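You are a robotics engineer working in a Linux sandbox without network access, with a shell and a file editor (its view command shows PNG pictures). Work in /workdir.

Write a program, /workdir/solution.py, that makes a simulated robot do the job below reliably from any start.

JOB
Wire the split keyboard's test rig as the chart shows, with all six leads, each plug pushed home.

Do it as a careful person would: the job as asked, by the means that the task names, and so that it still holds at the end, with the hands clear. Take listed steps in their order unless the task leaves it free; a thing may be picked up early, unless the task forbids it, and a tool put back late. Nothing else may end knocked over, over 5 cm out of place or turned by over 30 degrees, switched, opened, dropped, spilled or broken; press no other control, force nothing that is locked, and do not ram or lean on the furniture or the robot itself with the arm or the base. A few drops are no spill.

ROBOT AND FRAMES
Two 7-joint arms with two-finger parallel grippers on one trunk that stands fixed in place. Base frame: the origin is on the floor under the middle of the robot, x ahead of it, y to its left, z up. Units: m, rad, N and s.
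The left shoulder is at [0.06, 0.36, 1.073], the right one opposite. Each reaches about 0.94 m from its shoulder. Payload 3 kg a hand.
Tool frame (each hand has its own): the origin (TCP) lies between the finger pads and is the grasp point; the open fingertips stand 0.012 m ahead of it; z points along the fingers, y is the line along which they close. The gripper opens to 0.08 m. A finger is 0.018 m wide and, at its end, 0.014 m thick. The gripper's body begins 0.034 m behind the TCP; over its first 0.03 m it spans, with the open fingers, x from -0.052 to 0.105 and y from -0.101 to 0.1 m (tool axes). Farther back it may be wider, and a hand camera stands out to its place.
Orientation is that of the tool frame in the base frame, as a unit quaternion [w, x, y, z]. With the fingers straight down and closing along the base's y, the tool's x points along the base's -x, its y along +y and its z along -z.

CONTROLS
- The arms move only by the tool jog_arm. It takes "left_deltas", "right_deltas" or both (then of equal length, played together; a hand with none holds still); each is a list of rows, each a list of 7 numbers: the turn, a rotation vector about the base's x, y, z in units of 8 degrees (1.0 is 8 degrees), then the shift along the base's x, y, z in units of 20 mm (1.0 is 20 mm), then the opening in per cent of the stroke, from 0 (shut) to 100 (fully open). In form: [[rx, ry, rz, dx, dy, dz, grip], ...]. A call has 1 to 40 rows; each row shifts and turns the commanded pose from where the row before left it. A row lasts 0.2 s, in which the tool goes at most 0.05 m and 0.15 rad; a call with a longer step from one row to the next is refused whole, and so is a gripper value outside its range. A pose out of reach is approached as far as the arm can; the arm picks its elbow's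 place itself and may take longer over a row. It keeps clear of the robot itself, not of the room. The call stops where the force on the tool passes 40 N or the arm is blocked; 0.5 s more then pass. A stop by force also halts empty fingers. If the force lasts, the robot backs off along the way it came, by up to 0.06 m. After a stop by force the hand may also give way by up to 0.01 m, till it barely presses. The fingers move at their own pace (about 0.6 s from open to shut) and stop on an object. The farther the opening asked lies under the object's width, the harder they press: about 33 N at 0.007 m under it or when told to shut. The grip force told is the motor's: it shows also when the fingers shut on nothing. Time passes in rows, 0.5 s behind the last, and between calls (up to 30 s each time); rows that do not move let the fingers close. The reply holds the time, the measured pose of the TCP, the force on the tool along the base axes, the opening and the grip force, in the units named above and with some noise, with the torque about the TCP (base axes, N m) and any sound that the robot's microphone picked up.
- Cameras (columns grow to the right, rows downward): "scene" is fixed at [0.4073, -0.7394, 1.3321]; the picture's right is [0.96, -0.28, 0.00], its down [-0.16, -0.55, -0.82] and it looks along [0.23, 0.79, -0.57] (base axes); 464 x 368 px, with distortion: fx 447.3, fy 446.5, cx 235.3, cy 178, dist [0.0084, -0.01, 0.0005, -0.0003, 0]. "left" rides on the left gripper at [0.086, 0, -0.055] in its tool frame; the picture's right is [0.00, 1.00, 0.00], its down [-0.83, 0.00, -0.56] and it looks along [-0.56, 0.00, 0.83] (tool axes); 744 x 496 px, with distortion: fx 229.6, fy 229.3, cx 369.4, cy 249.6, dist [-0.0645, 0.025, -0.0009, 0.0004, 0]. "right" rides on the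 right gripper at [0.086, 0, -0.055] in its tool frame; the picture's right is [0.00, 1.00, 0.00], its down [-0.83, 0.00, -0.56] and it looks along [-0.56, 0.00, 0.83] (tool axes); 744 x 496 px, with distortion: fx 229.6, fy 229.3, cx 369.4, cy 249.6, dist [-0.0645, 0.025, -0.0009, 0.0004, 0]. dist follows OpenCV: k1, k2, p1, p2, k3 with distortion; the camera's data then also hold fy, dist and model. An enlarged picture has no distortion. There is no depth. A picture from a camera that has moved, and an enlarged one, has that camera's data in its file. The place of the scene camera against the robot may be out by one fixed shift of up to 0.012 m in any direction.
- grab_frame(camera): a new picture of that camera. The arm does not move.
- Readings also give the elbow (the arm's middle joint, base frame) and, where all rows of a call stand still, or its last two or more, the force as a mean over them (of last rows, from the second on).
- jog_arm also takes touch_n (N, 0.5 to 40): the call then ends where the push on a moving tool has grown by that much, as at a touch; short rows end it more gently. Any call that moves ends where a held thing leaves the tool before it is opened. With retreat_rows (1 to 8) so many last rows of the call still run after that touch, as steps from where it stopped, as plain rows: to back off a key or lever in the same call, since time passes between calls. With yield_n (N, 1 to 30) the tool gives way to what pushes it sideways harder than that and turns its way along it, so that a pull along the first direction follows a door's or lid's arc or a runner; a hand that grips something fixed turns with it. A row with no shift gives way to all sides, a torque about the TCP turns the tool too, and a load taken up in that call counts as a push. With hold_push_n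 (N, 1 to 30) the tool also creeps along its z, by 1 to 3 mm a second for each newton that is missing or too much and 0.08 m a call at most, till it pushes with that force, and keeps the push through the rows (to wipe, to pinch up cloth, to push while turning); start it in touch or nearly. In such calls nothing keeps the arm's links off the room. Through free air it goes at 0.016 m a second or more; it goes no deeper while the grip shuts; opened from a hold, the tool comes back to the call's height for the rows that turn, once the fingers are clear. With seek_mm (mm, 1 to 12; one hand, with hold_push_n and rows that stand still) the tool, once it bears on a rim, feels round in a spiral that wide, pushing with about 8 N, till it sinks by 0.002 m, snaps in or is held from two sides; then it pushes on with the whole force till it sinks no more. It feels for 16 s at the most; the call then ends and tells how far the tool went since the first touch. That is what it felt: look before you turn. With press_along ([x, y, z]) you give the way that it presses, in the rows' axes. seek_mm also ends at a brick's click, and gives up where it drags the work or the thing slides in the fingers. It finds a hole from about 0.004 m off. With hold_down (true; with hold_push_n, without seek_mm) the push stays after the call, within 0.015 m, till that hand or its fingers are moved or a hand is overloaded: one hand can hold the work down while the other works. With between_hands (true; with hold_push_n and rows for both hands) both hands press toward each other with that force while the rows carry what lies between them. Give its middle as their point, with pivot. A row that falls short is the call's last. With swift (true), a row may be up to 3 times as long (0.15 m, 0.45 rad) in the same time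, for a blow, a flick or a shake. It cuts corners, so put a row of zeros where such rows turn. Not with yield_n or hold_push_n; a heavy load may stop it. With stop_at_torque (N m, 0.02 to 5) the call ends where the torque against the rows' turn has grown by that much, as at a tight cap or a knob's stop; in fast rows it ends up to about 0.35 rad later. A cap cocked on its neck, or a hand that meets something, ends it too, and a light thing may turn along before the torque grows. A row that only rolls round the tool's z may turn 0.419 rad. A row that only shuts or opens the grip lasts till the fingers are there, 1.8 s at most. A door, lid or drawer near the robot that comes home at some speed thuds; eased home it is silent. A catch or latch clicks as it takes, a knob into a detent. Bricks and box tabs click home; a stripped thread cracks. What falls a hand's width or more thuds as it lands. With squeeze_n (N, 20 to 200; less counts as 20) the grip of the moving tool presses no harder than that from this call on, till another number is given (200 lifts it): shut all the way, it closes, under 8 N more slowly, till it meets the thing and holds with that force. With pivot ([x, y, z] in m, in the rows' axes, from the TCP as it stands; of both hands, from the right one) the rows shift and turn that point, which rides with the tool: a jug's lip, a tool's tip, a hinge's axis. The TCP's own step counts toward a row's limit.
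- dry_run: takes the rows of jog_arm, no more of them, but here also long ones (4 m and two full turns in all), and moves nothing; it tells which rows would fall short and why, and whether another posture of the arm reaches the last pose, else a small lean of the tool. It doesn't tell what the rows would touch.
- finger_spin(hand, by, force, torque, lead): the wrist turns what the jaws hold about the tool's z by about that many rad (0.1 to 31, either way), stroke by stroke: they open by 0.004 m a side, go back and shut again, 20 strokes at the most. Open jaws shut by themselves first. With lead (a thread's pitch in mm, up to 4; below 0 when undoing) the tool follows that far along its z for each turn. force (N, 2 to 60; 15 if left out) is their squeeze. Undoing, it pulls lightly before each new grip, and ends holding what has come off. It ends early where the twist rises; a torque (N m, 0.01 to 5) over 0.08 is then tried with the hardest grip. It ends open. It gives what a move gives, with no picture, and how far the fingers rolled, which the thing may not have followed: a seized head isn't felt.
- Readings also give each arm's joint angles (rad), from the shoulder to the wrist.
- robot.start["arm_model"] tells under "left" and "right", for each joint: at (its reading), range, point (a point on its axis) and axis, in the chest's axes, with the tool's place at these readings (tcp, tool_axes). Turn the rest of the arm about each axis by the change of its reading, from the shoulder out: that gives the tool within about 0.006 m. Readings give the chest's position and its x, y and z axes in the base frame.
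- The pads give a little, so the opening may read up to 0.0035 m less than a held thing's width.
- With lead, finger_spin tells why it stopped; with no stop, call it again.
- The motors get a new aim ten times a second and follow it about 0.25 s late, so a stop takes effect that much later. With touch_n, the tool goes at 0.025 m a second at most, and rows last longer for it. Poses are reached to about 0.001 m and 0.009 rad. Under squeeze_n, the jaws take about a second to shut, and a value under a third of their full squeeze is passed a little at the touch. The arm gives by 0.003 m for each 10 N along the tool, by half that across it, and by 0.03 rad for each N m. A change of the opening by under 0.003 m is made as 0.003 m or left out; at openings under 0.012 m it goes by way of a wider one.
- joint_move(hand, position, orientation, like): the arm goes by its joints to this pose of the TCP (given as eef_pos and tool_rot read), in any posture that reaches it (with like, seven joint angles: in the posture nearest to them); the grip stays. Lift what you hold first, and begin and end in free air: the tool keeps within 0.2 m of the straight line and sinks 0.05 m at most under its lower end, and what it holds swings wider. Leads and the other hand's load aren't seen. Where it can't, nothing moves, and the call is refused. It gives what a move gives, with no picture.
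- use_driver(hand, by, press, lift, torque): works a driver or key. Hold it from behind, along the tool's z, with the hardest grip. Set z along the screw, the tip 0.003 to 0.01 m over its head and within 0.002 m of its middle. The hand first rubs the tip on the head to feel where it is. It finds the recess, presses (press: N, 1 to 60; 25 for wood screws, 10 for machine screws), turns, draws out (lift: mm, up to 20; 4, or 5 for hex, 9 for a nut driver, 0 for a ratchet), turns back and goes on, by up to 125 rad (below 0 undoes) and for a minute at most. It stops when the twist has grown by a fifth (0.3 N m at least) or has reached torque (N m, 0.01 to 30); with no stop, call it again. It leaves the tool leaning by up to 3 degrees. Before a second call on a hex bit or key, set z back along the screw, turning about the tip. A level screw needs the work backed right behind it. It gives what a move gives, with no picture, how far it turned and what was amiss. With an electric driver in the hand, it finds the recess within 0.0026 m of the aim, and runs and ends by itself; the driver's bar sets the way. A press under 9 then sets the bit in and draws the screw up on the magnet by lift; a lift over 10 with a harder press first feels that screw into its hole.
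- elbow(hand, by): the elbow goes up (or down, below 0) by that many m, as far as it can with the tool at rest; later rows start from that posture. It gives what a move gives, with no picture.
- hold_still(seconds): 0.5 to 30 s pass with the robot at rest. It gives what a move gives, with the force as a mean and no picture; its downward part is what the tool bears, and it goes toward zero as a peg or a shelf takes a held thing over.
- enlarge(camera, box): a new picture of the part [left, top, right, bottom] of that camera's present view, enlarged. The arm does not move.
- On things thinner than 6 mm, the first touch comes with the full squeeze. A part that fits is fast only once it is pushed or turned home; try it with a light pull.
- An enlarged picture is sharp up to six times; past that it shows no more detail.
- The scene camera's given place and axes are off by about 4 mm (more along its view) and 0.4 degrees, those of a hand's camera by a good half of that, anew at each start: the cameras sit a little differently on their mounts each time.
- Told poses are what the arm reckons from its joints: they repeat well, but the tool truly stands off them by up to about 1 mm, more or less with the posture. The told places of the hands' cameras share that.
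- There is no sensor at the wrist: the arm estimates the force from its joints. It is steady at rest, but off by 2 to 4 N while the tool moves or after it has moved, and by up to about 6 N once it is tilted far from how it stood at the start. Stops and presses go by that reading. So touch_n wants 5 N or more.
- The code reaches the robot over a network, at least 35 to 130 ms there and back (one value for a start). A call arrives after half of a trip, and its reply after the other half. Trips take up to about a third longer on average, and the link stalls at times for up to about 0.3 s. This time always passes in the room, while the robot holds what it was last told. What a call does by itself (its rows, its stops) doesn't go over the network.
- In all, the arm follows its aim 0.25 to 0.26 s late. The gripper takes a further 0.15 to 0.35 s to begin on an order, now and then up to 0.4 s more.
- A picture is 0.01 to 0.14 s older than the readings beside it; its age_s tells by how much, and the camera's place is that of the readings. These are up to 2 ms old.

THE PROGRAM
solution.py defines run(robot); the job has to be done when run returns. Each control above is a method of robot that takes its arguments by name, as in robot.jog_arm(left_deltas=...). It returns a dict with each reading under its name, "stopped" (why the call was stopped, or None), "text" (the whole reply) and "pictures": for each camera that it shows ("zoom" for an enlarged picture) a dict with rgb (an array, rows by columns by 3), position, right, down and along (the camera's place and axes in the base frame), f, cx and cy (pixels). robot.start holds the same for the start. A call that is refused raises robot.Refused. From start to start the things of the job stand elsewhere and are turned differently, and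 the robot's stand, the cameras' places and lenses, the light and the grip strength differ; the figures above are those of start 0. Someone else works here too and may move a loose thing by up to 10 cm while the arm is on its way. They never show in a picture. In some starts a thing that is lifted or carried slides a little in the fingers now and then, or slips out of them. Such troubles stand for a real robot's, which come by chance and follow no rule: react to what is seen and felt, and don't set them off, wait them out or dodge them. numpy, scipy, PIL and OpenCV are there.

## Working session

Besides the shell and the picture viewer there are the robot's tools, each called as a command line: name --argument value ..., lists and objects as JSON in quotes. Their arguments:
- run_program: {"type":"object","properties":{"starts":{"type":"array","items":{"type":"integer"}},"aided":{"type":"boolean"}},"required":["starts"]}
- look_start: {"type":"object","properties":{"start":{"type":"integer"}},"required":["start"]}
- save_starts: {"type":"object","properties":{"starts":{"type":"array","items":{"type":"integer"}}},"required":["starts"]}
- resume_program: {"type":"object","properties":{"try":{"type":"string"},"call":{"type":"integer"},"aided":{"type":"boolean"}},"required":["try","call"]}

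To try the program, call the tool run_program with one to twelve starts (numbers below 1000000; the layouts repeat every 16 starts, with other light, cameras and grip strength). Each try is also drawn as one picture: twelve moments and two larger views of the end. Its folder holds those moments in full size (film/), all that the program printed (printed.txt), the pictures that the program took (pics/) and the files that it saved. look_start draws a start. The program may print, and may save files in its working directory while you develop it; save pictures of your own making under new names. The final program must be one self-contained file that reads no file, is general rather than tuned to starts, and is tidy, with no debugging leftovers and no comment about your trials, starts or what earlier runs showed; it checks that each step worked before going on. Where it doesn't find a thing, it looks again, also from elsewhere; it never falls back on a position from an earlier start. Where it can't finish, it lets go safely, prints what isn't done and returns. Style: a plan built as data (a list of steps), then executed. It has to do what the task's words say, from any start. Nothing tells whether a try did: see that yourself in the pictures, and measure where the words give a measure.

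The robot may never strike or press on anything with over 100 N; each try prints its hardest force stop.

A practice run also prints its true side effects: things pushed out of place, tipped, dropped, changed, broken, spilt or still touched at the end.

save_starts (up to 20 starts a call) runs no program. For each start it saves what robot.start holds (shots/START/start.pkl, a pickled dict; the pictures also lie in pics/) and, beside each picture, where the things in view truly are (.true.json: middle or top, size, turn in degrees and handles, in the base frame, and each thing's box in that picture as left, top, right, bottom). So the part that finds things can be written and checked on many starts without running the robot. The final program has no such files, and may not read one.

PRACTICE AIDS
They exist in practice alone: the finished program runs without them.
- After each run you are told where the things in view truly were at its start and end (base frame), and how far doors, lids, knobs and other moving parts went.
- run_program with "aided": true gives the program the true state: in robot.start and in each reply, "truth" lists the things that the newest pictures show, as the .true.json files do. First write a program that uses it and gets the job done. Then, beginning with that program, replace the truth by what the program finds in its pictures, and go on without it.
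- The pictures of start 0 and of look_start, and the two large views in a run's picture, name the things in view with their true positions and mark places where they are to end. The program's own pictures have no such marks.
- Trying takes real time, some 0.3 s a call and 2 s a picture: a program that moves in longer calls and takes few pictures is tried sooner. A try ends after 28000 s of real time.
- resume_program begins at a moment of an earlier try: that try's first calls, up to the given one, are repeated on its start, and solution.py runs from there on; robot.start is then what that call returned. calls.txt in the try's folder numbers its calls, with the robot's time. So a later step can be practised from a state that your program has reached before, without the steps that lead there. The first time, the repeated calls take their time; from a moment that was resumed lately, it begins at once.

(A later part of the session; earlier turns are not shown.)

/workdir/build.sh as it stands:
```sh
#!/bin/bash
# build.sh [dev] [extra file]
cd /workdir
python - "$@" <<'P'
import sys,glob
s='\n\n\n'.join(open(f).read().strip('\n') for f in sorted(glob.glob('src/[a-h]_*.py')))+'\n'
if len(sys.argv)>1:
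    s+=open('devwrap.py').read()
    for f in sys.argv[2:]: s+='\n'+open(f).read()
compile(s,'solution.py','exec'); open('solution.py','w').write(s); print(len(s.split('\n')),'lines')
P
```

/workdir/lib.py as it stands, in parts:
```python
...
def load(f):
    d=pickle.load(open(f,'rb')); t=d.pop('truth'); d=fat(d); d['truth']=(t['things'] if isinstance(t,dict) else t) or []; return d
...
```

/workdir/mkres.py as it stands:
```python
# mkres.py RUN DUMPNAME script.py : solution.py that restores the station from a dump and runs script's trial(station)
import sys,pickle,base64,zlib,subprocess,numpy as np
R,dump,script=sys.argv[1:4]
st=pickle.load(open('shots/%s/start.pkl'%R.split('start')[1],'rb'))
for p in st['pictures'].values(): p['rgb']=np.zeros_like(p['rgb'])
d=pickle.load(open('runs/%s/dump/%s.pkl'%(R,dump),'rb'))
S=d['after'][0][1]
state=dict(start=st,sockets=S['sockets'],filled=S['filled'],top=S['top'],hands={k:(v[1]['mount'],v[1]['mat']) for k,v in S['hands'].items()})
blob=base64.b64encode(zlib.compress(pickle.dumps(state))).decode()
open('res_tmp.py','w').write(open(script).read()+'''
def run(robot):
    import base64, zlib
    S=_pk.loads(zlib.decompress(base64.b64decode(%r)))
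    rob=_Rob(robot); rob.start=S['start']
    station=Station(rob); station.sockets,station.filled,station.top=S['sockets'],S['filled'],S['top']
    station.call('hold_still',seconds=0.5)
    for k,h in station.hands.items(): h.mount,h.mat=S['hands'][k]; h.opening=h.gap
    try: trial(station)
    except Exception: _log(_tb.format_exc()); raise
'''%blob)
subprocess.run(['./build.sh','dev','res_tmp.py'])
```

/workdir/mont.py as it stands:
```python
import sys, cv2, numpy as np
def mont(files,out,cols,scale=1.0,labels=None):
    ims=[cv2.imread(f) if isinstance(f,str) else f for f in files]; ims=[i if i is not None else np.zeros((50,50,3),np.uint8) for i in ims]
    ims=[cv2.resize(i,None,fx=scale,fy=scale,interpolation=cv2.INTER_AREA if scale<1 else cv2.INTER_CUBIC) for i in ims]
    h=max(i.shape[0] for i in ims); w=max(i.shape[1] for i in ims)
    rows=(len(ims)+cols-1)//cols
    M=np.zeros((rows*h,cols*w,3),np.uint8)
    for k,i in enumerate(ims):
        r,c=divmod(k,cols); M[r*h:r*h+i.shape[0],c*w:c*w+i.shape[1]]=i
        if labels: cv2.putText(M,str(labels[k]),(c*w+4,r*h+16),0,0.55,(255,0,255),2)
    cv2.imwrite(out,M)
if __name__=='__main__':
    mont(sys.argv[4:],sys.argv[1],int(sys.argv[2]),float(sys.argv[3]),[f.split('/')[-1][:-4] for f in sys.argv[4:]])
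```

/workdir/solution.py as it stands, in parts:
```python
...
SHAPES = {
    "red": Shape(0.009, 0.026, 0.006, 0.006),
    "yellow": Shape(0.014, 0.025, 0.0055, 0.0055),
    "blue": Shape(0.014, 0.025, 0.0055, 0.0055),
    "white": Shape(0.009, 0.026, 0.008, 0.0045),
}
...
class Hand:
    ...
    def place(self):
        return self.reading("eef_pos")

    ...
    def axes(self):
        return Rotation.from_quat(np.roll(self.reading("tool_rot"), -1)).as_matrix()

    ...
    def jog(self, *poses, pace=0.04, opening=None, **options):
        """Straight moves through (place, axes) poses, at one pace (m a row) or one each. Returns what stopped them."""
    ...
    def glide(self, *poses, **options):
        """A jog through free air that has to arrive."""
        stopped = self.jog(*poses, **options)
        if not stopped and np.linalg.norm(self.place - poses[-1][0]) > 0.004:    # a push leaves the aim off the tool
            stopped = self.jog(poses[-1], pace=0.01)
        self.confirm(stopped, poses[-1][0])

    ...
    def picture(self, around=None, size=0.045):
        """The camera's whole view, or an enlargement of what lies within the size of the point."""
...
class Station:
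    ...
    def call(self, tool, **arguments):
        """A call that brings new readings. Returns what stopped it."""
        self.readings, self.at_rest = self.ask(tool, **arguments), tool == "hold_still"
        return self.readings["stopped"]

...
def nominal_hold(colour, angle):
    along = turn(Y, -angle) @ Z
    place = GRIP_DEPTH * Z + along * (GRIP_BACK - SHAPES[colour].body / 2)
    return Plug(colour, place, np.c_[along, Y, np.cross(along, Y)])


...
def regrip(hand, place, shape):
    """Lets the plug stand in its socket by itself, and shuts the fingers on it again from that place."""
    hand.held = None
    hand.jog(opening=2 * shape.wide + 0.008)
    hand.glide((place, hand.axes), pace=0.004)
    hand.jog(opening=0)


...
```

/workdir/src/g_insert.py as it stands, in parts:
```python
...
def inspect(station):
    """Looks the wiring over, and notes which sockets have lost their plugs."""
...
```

```bash
cd /workdir && python - <<'E'
import glob,pickle,numpy as np
from lib import *
for f in glob.glob('runs/040_start105/dump/*inspect.pkl'):
    d=pickle.load(open(f,'rb')); S=d['after'][0][1]; print(f,S['top']); print({k:v.round(4).tolist() for k,v in S['sockets'].items()})
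E
ls runs/040_start105/dump | tail -3; grep -n -E "white.*tester USB" runs/040_start105/log.txt | head
```

```text
runs/040_start105/dump/501_inspect.pkl 0.7800084149239312
{'left POWER': [0.7899, 0.312, 0.78], 'tester POWER L': [0.8328, 0.1137, 0.78], 'tester POWER R': [0.8329, 0.0656, 0.78], 'right POWER': [0.7913, -0.1287, 0.78], 'left SCAN': [0.7898, 0.2721, 0.78], 'tester SCAN L': [0.7906, 0.1348, 0.78], 'tester SCAN R': [0.7908, 0.0444, 0.78], 'right SCAN': [0.7911, -0.0834, 0.78], 'left USB': [0.7905, 0.2301, 0.78], 'tester USB': [0.7908, 0.0896, 0.78], 'left LINK': [0.7902, 0.19, 0.78], 'right LINK': [0.791, -0.011, 0.78]}
467_sight_held.pkl
468_sight_box.pkl
501_inspect.pkl
233:== 185 plug_in [. white tester USB]
240:  > 189 find_plug [. white tester USB] -> [<white [0.6988 0.0706 0.7445] az-20 p0.0 r0 q1.00> .] cpu 0.3
252:  > 199 grip_for_plugging [left held([-3.0624  0.     11.1927] ang 71.8 q0.00) white tester USB <white [0.6974 0.0718 0.745 ] az-20 p-0.7 r-3 q0.78> 0.0265] -> True cpu 0.0
260:  > 206 hang_and_lay [left held([-3.0624  0.     11.1927] ang 71.8 q0.00) white tester USB] -> None cpu 0.1
266:  > 210 take_aim [left held([-5.6091  0.1023 11.5995] ang 71.5 q0.91) white tester USB] -> [[0.7816 0.0897 0.811 ] M] cpu 0.6
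277:  > 217 insert [left held([-5.6091  0.1023 11.5995] ang 71.5 q0.91) white tester USB] -> None cpu 0.6
281:  > 219 plug_in [. white tester USB] -> None cpu 2.2
```

```bash
cd /workdir && cat > x60.py <<'E'
def trial(station):
    h=station.hands['left']; sh=SHAPES['white']; mouth=station.sockets['tester USB']
    def rep(t): print(t,h.place,'gap',h.gap,'F',h.force,station.heard,flush=True)
    rep('start')
    hold=nominal_hold('white',np.degrees(np.arccos(-h.axes[2,2])))
    neck=h.place.copy()
    push0=globals()['push']
    ok=push0(h,neck,30,neck[2]-0.013); rep('pushed %s'%ok)
    h.jog(opening=0.024); p=h.place; ax=h.axes
    h.glide((p-0.04*ax[:,2]+0.01*Z,ax),pace=0.01); h.picture(mouth+0.01*Z,0.025)
    h.glide((p,ax),pace=0.01)
    regrip(h,mouth-sh.pin*Z-ax@hold.tip,sh); station.call('hold_still',seconds=0.5); rep('gripped')
    for k in range(14):
        h.jog((h.place+0.0008*Z,ax),pace=0.002); rep('pull %d'%k)
        if 'pop' in station.heard: break
E
python mkres.py 040_start105 501_inspect x60.py >/dev/null && python - <<'E'
# swap in start 121's start data, keep the sockets of the same layout
import re,pickle,base64,zlib,numpy as np
s=open('/workdir/solution.py').read()
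m=re.search(r"b64decode\('(.*?)'\)",s); print(bool(m))
E
```

```text
Traceback (most recent call last):
  File "/workdir/mkres.py", line 4, in <module>
    st=pickle.load(open('shots/%s/start.pkl'%R.split('start')[1],'rb'))
                   ~~~~^^^^^^^^^^^^^^^^^^^^^^^^^^^^^^^^^^^^^^^^^^^^^^^
FileNotFoundError: [Errno 2] No such file or directory: 'shots/105/start.pkl'
```

```bash
cd /workdir && sed -i "s#^st=pickle.load(open('shots/%s/start.pkl'%R.split('start')\[1\],'rb'))#st=pickle.load(open('shots/%s/start.pkl'%(sys.argv[4] if len(sys.argv)>4 else R.split('start')[1]),'rb'))#" mkres.py && sed -i "s/^    h=station.hands\['left'\]; sh/    station.filled={'left POWER','tester POWER L','tester POWER R','right POWER'}\n    for q in station.hands.values(): q.mount=np.zeros(6)\n    h=station.hands['left']; sh/" x60.py && python mkres.py 040_start105 501_inspect x60.py 121 && sed -n 228,240p runs/045_start121/calls.txt
```

```text
1677 lines
228 425.6 s jog_arm
229 426.8 s jog_arm
230 427.8 s jog_arm
231 429.6 s jog_arm
232 431.6 s jog_arm
233 433.0 s jog_arm
234 434.9 s jog_arm
235 436.1 s jog_arm
236 437.1 s jog_arm
237 438.1 s jog_arm
238 439.2 s jog_arm
239 441.7 s jog_arm
240 445.9 s joint_move
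```

```bash
cd /workdir && python - <<'E'
s=open('x60.py').read()
s=s.replace("    ok=push0(h,neck,30,neck[2]-0.013); rep('pushed %s'%ok)\n","")
open('x61.py','w').write(s)
E
python mkres.py 040_start105 501_inspect x61.py 121
```

```text
1676 lines
```

resume_program --try "045_start121" --call 237

```text
start 121: the program crashed; ended at 449 s after 9 calls; force stops 1, the hardest at 49 N; side effects: rig usb lead a is still touched; picture: runs/047_start121/film.png
truly, at the start (base frame, m): yellow scan lead middle [0.617, 0.287, 0.743]; yellow plug middle [0.695, 0.363, 0.745], turned -56.0 degrees; yellow plug middle [0.718, 0.328, 0.745], turned -57.0 degrees; red power lead middle [0.568, 0.231, 0.744]; red plug middle [0.673, 0.249, 0.746], turned -92.0 degrees; red plug middle [0.672, 0.207, 0.746], turned -92.0 degrees; blue link lead middle [0.589, 0.158, 0.743]; blue plug middle [0.697, 0.171, 0.745], turned -95.0 degrees; blue plug middle [0.693, 0.129, 0.745], turned -95.0 degrees; white usb lead middle [0.593, 0.086, 0.742]; white plug middle [0.698, 0.071, 0.744], turned -109.0 degrees; white plug middle [0.684, 0.032, 0.744], turned -109.0 degrees; red power lead middle [0.561, -0.007, 0.743]; red plug middle [0.666, -0.025, 0.746], turned -111.0 degrees; red plug middle [0.651, -0.064, 0.746], turned -111.0 degrees; yellow scan lead middle [0.598, -0.159, 0.743]
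truly, at the end (base frame, m): yellow scan lead middle [0.619, 0.285, 0.743]; yellow plug middle [0.696, 0.363, 0.746], turned -48.0 degrees; yellow plug middle [0.718, 0.328, 0.745], turned -57.0 degrees; red power lead middle [0.845, 0.22, 0.852]; red plug middle [0.791, 0.312, 0.793], turned -35.0 degrees; red plug middle [0.833, 0.114, 0.793], turned 84.0 degrees; blue link lead middle [0.589, 0.158, 0.743]; blue plug middle [0.697, 0.171, 0.745], turned -95.0 degrees; blue plug middle [0.693, 0.129, 0.745], turned -95.0 degrees; white usb lead middle [0.737, 0.087, 0.779]; white plug middle [0.793, 0.093, 0.795], turned 90.0 degrees; white plug middle [0.577, 0.11, 0.744], turned -89.0 degrees; red power lead middle [0.828, -0.039, 0.82]; red plug middle [0.79, -0.127, 0.794], turned -142.0 degrees; red plug middle [0.834, 0.066, 0.794], turned 103.0 degrees; yellow scan lead middle [0.598, -0.159, 0.743]
start [0.7835 0.0903 0.8251] gap 0.0045 F [ 1.4 -3.6  2. ] set()
Traceback (most recent call last):
  File "solution.py", line 1674, in run
    try: trial(station)
         ~~~~~^^^^^^^^^
  File "solution.py", line 1662, in trial
    regrip(h,mouth-sh.pin*Z-ax@hold.tip,sh); station.call('hold_still',seconds=0.5); rep('gripped')
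    ~~~~~~^^^^^^^^^^^^^^^^^^^^^^^^^^^^^^^^^
  File "solution.py", line 1598, in g
    r = f(*a, **k); return r
  File "solution.py", line 1392, in regrip
    hand.glide((place, hand.axes), pace=0.004)
    ~~~~~~~~~~^^^^^^^^^^^^^^^^^^^^^^^^^^^^^^^^
  File "solution.py", line 641, in glide
    self.confirm(stopped, poses[-1][0])
    ~~~~~~~~~~~~^^^^^^^^^^^^^^^^^^^^^^^
  File "solution.py", line 709, in confirm
    raise Setback(f"the {self.name} arm fell short: {stopped}")
<run_path>.Setback: the left arm fell short: stopped in row 2 (left hand): the force on the tool passed its limit at 49 N (the readings are from after the stop); the commanded pose is now the measured one
```

```bash
cd /workdir && cut -c1-260 runs/047_start121/log.txt | head -14; ls runs/047_start121/pics | tail -3; cp $(ls runs/047_start121/pics/*_zoom.png | sort -V | tail -1) view/a.png
python - <<'E'
s=open('x61.py').read()
s=s.replace("h.jog(opening=0.024)","h.jog(opening=0.04)").replace("    regrip(h,mouth-sh.pin*Z-ax@hold.tip,sh);","    h.glide((mouth-sh.pin*Z-ax@hold.tip+0.002*Y,ax),pace=0.003); h.jog(opening=0);")
open('x61.py','w').write(s)
E
python mkres.py 040_start105 501_inspect x61.py 121
```

```text
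2 t440 jog_a l 1 [0.7839, 0.0896, 0.8248] z [ 0.96  0.03 -0.29] gap 0.0234 F [1.8, -3.4, -1.6] q [ 0.4   0.88  0.02  1.6  -2.46  0.71 -0.44]  
3 t442 jog_a l 5 [0.7451, 0.0883, 0.846] z [ 0.96  0.03 -0.29] gap 0.0234 F [1.4, -2.9, -0.9] q [ 0.43  0.75  0.02  1.78 -2.46  0.76 -0.41]  
5 enlarge [334, 276, 403, 341]
6 t445 jog_a l 5 [0.7839, 0.0905, 0.825] z [ 0.96  0.03 -0.29] gap 0.0234 F [-0.2, -2.0, -0.7] q [ 0.4   0.87  0.01  1.6  -2.46  0.71 -0.43]  
7 t446 jog_a l 1 [0.7838, 0.0902, 0.8254] z [ 0.96  0.03 -0.29] gap 0.0234 F [-0.1, -2.1, -0.6] q [ 0.4   0.87  0.01  1.6  -2.46  0.71 -0.43]  
8 t448 jog_a l 7 [0.7868, 0.0899, 0.8161] z [ 0.96  0.03 -0.26] gap 0.0243 F [0.2, 2.2, 25.0] q [ 0.41  0.91  0.01  1.58 -2.48  0.75 -0.42]  
9 t449 jog_a l 2 [0.7883, 0.089, 0.8165] z [ 0.97  0.03 -0.25] gap 0.0237 F [-1.5, -2.4, 2.4] q [ 0.42  0.91  0.    1.58 -2.48  0.75 -0.42] STOP stopped in row 2 (left hand): the force on the tool passed its limit at 49 N (the readings are from after the stop)
  !! regrip the left arm fell short: stopped in row 2 (left hand): the force on the tool passed its limit at 49 N (the readings are from after the stop); the commanded pose is now the measured one
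  > 9 regrip [left [0.7827 0.0892 0.7999] [0.0090 0.0260 0.0080 0.0045]] -> None cpu 0.0
Traceback (most recent call last):
  File "solution.py", line 1674, in run
    try: trial(station)
         ~~~~~^^^^^^^^^
  File "solution.py", line 1662, in trial
283_zoom.json
283_zoom.png
1676 lines
```

resume_program --try "045_start121" --call 237

```text
start 121: the program ran to its end; ended at 458 s after 18 calls; force stops 0; side effects: rig usb lead a is still touched; picture: runs/048_start121/film.png
truly, at the start (base frame, m): yellow scan lead middle [0.617, 0.287, 0.743]; yellow plug middle [0.695, 0.363, 0.745], turned -56.0 degrees; yellow plug middle [0.718, 0.328, 0.745], turned -57.0 degrees; red power lead middle [0.568, 0.231, 0.744]; red plug middle [0.673, 0.249, 0.746], turned -92.0 degrees; red plug middle [0.672, 0.207, 0.746], turned -92.0 degrees; blue link lead middle [0.589, 0.158, 0.743]; blue plug middle [0.697, 0.171, 0.745], turned -95.0 degrees; blue plug middle [0.693, 0.129, 0.745], turned -95.0 degrees; white usb lead middle [0.593, 0.086, 0.742]; white plug middle [0.698, 0.071, 0.744], turned -109.0 degrees; white plug middle [0.684, 0.032, 0.744], turned -109.0 degrees; red power lead middle [0.561, -0.007, 0.743]; red plug middle [0.666, -0.025, 0.746], turned -111.0 degrees; red plug middle [0.651, -0.064, 0.746], turned -111.0 degrees; yellow scan lead middle [0.598, -0.159, 0.743]
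truly, at the end (base frame, m): yellow scan lead middle [0.619, 0.285, 0.743]; yellow plug middle [0.718, 0.328, 0.745], turned -57.0 degrees; red power lead middle [0.846, 0.22, 0.852]; red plug middle [0.791, 0.312, 0.793], turned -35.0 degrees; red plug middle [0.833, 0.115, 0.793], turned 83.0 degrees; blue link lead middle [0.589, 0.158, 0.743]; blue plug middle [0.697, 0.171, 0.745], turned -95.0 degrees; white usb lead middle [0.736, 0.084, 0.779]; white plug middle [0.79, 0.091, 0.803], turned 90.0 degrees; white plug middle [0.577, 0.11, 0.744], turned -89.0 degrees; red power lead middle [0.827, -0.038, 0.82]; red plug middle [0.79, -0.127, 0.794], turned -142.0 degrees; red plug middle [0.833, 0.067, 0.794], turned 103.0 degrees; yellow scan lead middle [0.598, -0.159, 0.743]; yellow plug middle [0.696, -0.112, 0.745], turned -76.0 degrees; yellow plug middle [0.707, -0.153, 0.745], turned -76.0 degrees
start [0.7835 0.0903 0.8251] gap 0.0045 F [ 1.5 -3.6  2. ] set()
gripped [0.7822 0.0899 0.8   ] gap 0.0153 F [ 0.1 -4.3  0.5] set()
pull 0 [0.7822 0.0899 0.8   ] gap 0.0153 F [ 1.2 -4.9 -0.4] set()
pull 1 [0.7823 0.0899 0.8   ] gap 0.0153 F [ 1.1 -4.8 -0.4] set()
pull 2 [0.7823 0.0898 0.8   ] gap 0.0153 F [ 1.7 -5.3 -2.2] set()
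pull 3 [0.7822 0.09   0.8   ] gap 0.0153 F [ 2.5 -5.  -4.3] set()
pull 4 [0.7822 0.09   0.8001] gap 0.0153 F [ 2.9 -5.4 -5.9] set()
pull 5 [0.782  0.0902 0.8002] gap 0.0153 F [ 3.  -5.4 -7. ] set()
pull 6 [0.7818 0.0905 0.8004] gap 0.0153 F [ 3.1 -5.9 -7. ] set()
pull 7 [0.7814 0.0915 0.8013] gap 0.0153 F [ 3.4 -5.4 -7.4] set()
pull 8 [0.7823 0.0903 0.8075] gap 0.0153 F [ 1.5 -2.8 -1.1] {'pop'}
```

```bash
cd /workdir && python - <<'E'
import glob,cv2
from mont import mont
fs=[sorted(glob.glob('runs/048_start121/pics/*_zoom.png'))[-1]]+['runs/045_start121/pics/%s_zoom.png'%n for n in (254,255,380,477,551)]
mont([cv2.rotate(cv2.imread(f),cv2.ROTATE_180) for f in fs],'view/a.png',3,0.9,[f[5:8]+' '+f.split('/')[-1] for f in fs])
E
cut -c1-200 runs/048_start121/log.txt | head -12
```

```text
2 t441 jog_a l 1 [0.7839, 0.0896, 0.8249] z [ 0.96  0.03 -0.29] gap 0.0396 F [1.7, -3.5, -1.6] q [ 0.4   0.88  0.02  1.6  -2.46  0.71 -0.44]  
3 t442 jog_a l 5 [0.7454, 0.0886, 0.8461] z [ 0.96  0.03 -0.29] gap 0.0396 F [1.6, -3.3, -0.8] q [ 0.43  0.75  0.02  1.78 -2.46  0.76 -0.41]  
5 enlarge [334, 276, 403, 341]
6 t445 jog_a l 5 [0.7841, 0.0892, 0.8249] z [ 0.96  0.03 -0.29] gap 0.0396 F [-0.3, -2.4, -0.9] q [ 0.4   0.88  0.01  1.6  -2.46  0.71 -0.44]  
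7 t448 jog_a l 9 [0.7823, 0.0913, 0.7997] z [ 0.96  0.03 -0.29] gap 0.0396 F [0.3, -2.7, 0.0] q [ 0.4   0.93  0.01  1.58 -2.48  0.74 -0.41]  
8 t449 jog_a l 1 [0.7822, 0.09, 0.8] z [ 0.96  0.03 -0.29] gap 0.0153 F [0.1, -4.2, 0.5] q [ 0.4   0.93  0.01  1.58 -2.48  0.74 -0.4 ]  
10 t451 jog_a l 1 [0.7822, 0.0899, 0.8] z [ 0.96  0.03 -0.29] gap 0.0153 F [1.2, -4.9, -0.4] q [ 0.4   0.93  0.01  1.58 -2.48  0.73 -0.4 ]  
11 t452 jog_a l 1 [0.7823, 0.0899, 0.8] z [ 0.96  0.03 -0.29] gap 0.0153 F [1.1, -4.8, -0.4] q [ 0.4   0.93  0.01  1.58 -2.48  0.73 -0.4 ]  
12 t452 jog_a l 1 [0.7823, 0.0898, 0.8] z [ 0.96  0.03 -0.29] gap 0.0153 F [1.7, -5.3, -2.2] q [ 0.41  0.93  0.01  1.58 -2.47  0.74 -0.42]  
13 t453 jog_a l 1 [0.7822, 0.09, 0.8] z [ 0.96  0.03 -0.29] gap 0.0153 F [2.5, -5.0, -4.3] q [ 0.4   0.92  0.01  1.58 -2.48  0.74 -0.4 ]  
14 t454 jog_a l 1 [0.7822, 0.09, 0.8001] z [ 0.96  0.03 -0.29] gap 0.0153 F [2.9, -5.4, -5.9] q [ 0.4   0.92  0.01  1.58 -2.48  0.73 -0.41]  
15 t455 jog_a l 1 [0.782, 0.0902, 0.8002] z [ 0.96  0.03 -0.28] gap 0.0153 F [3.0, -5.4, -7.0] q [ 0.41  0.92  0.01  1.58 -2.48  0.74 -0.41]  
```

View /workdir/view/a.png

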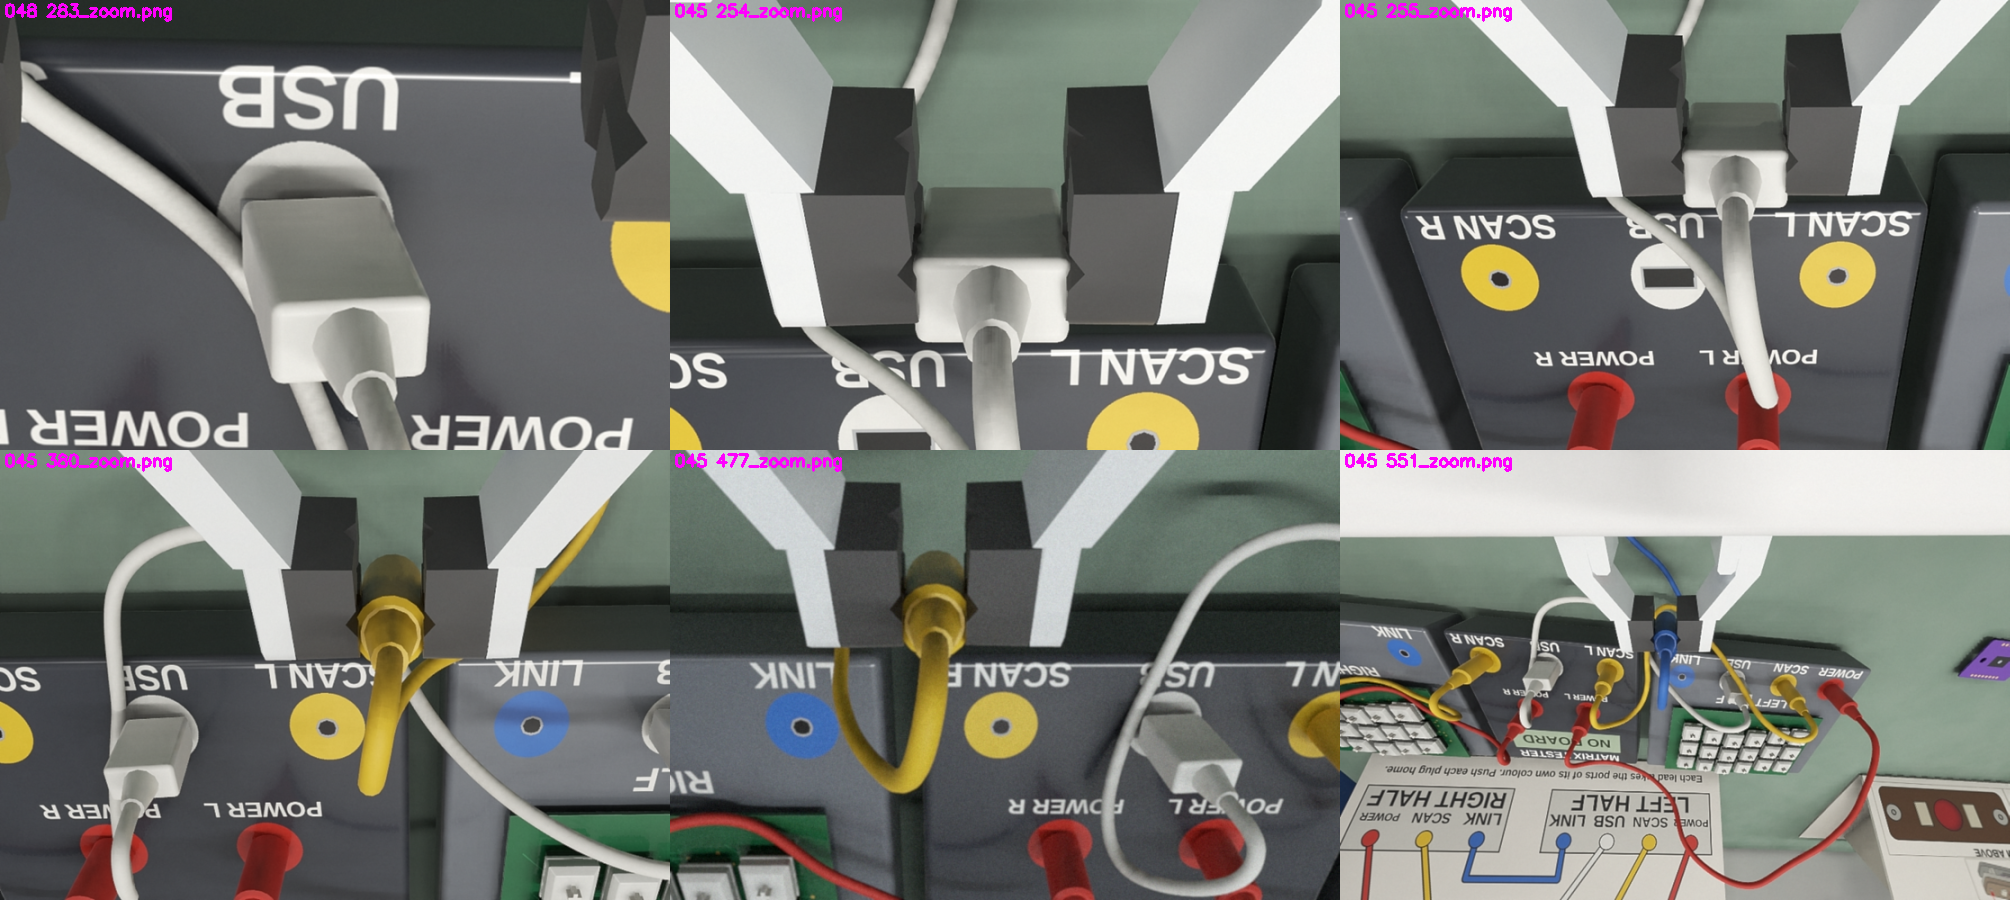

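```bash
cd /workdir && ./build.sh && cmp solution.py old/solution_045.py && echo same
```

```text
1561 lines
same
```

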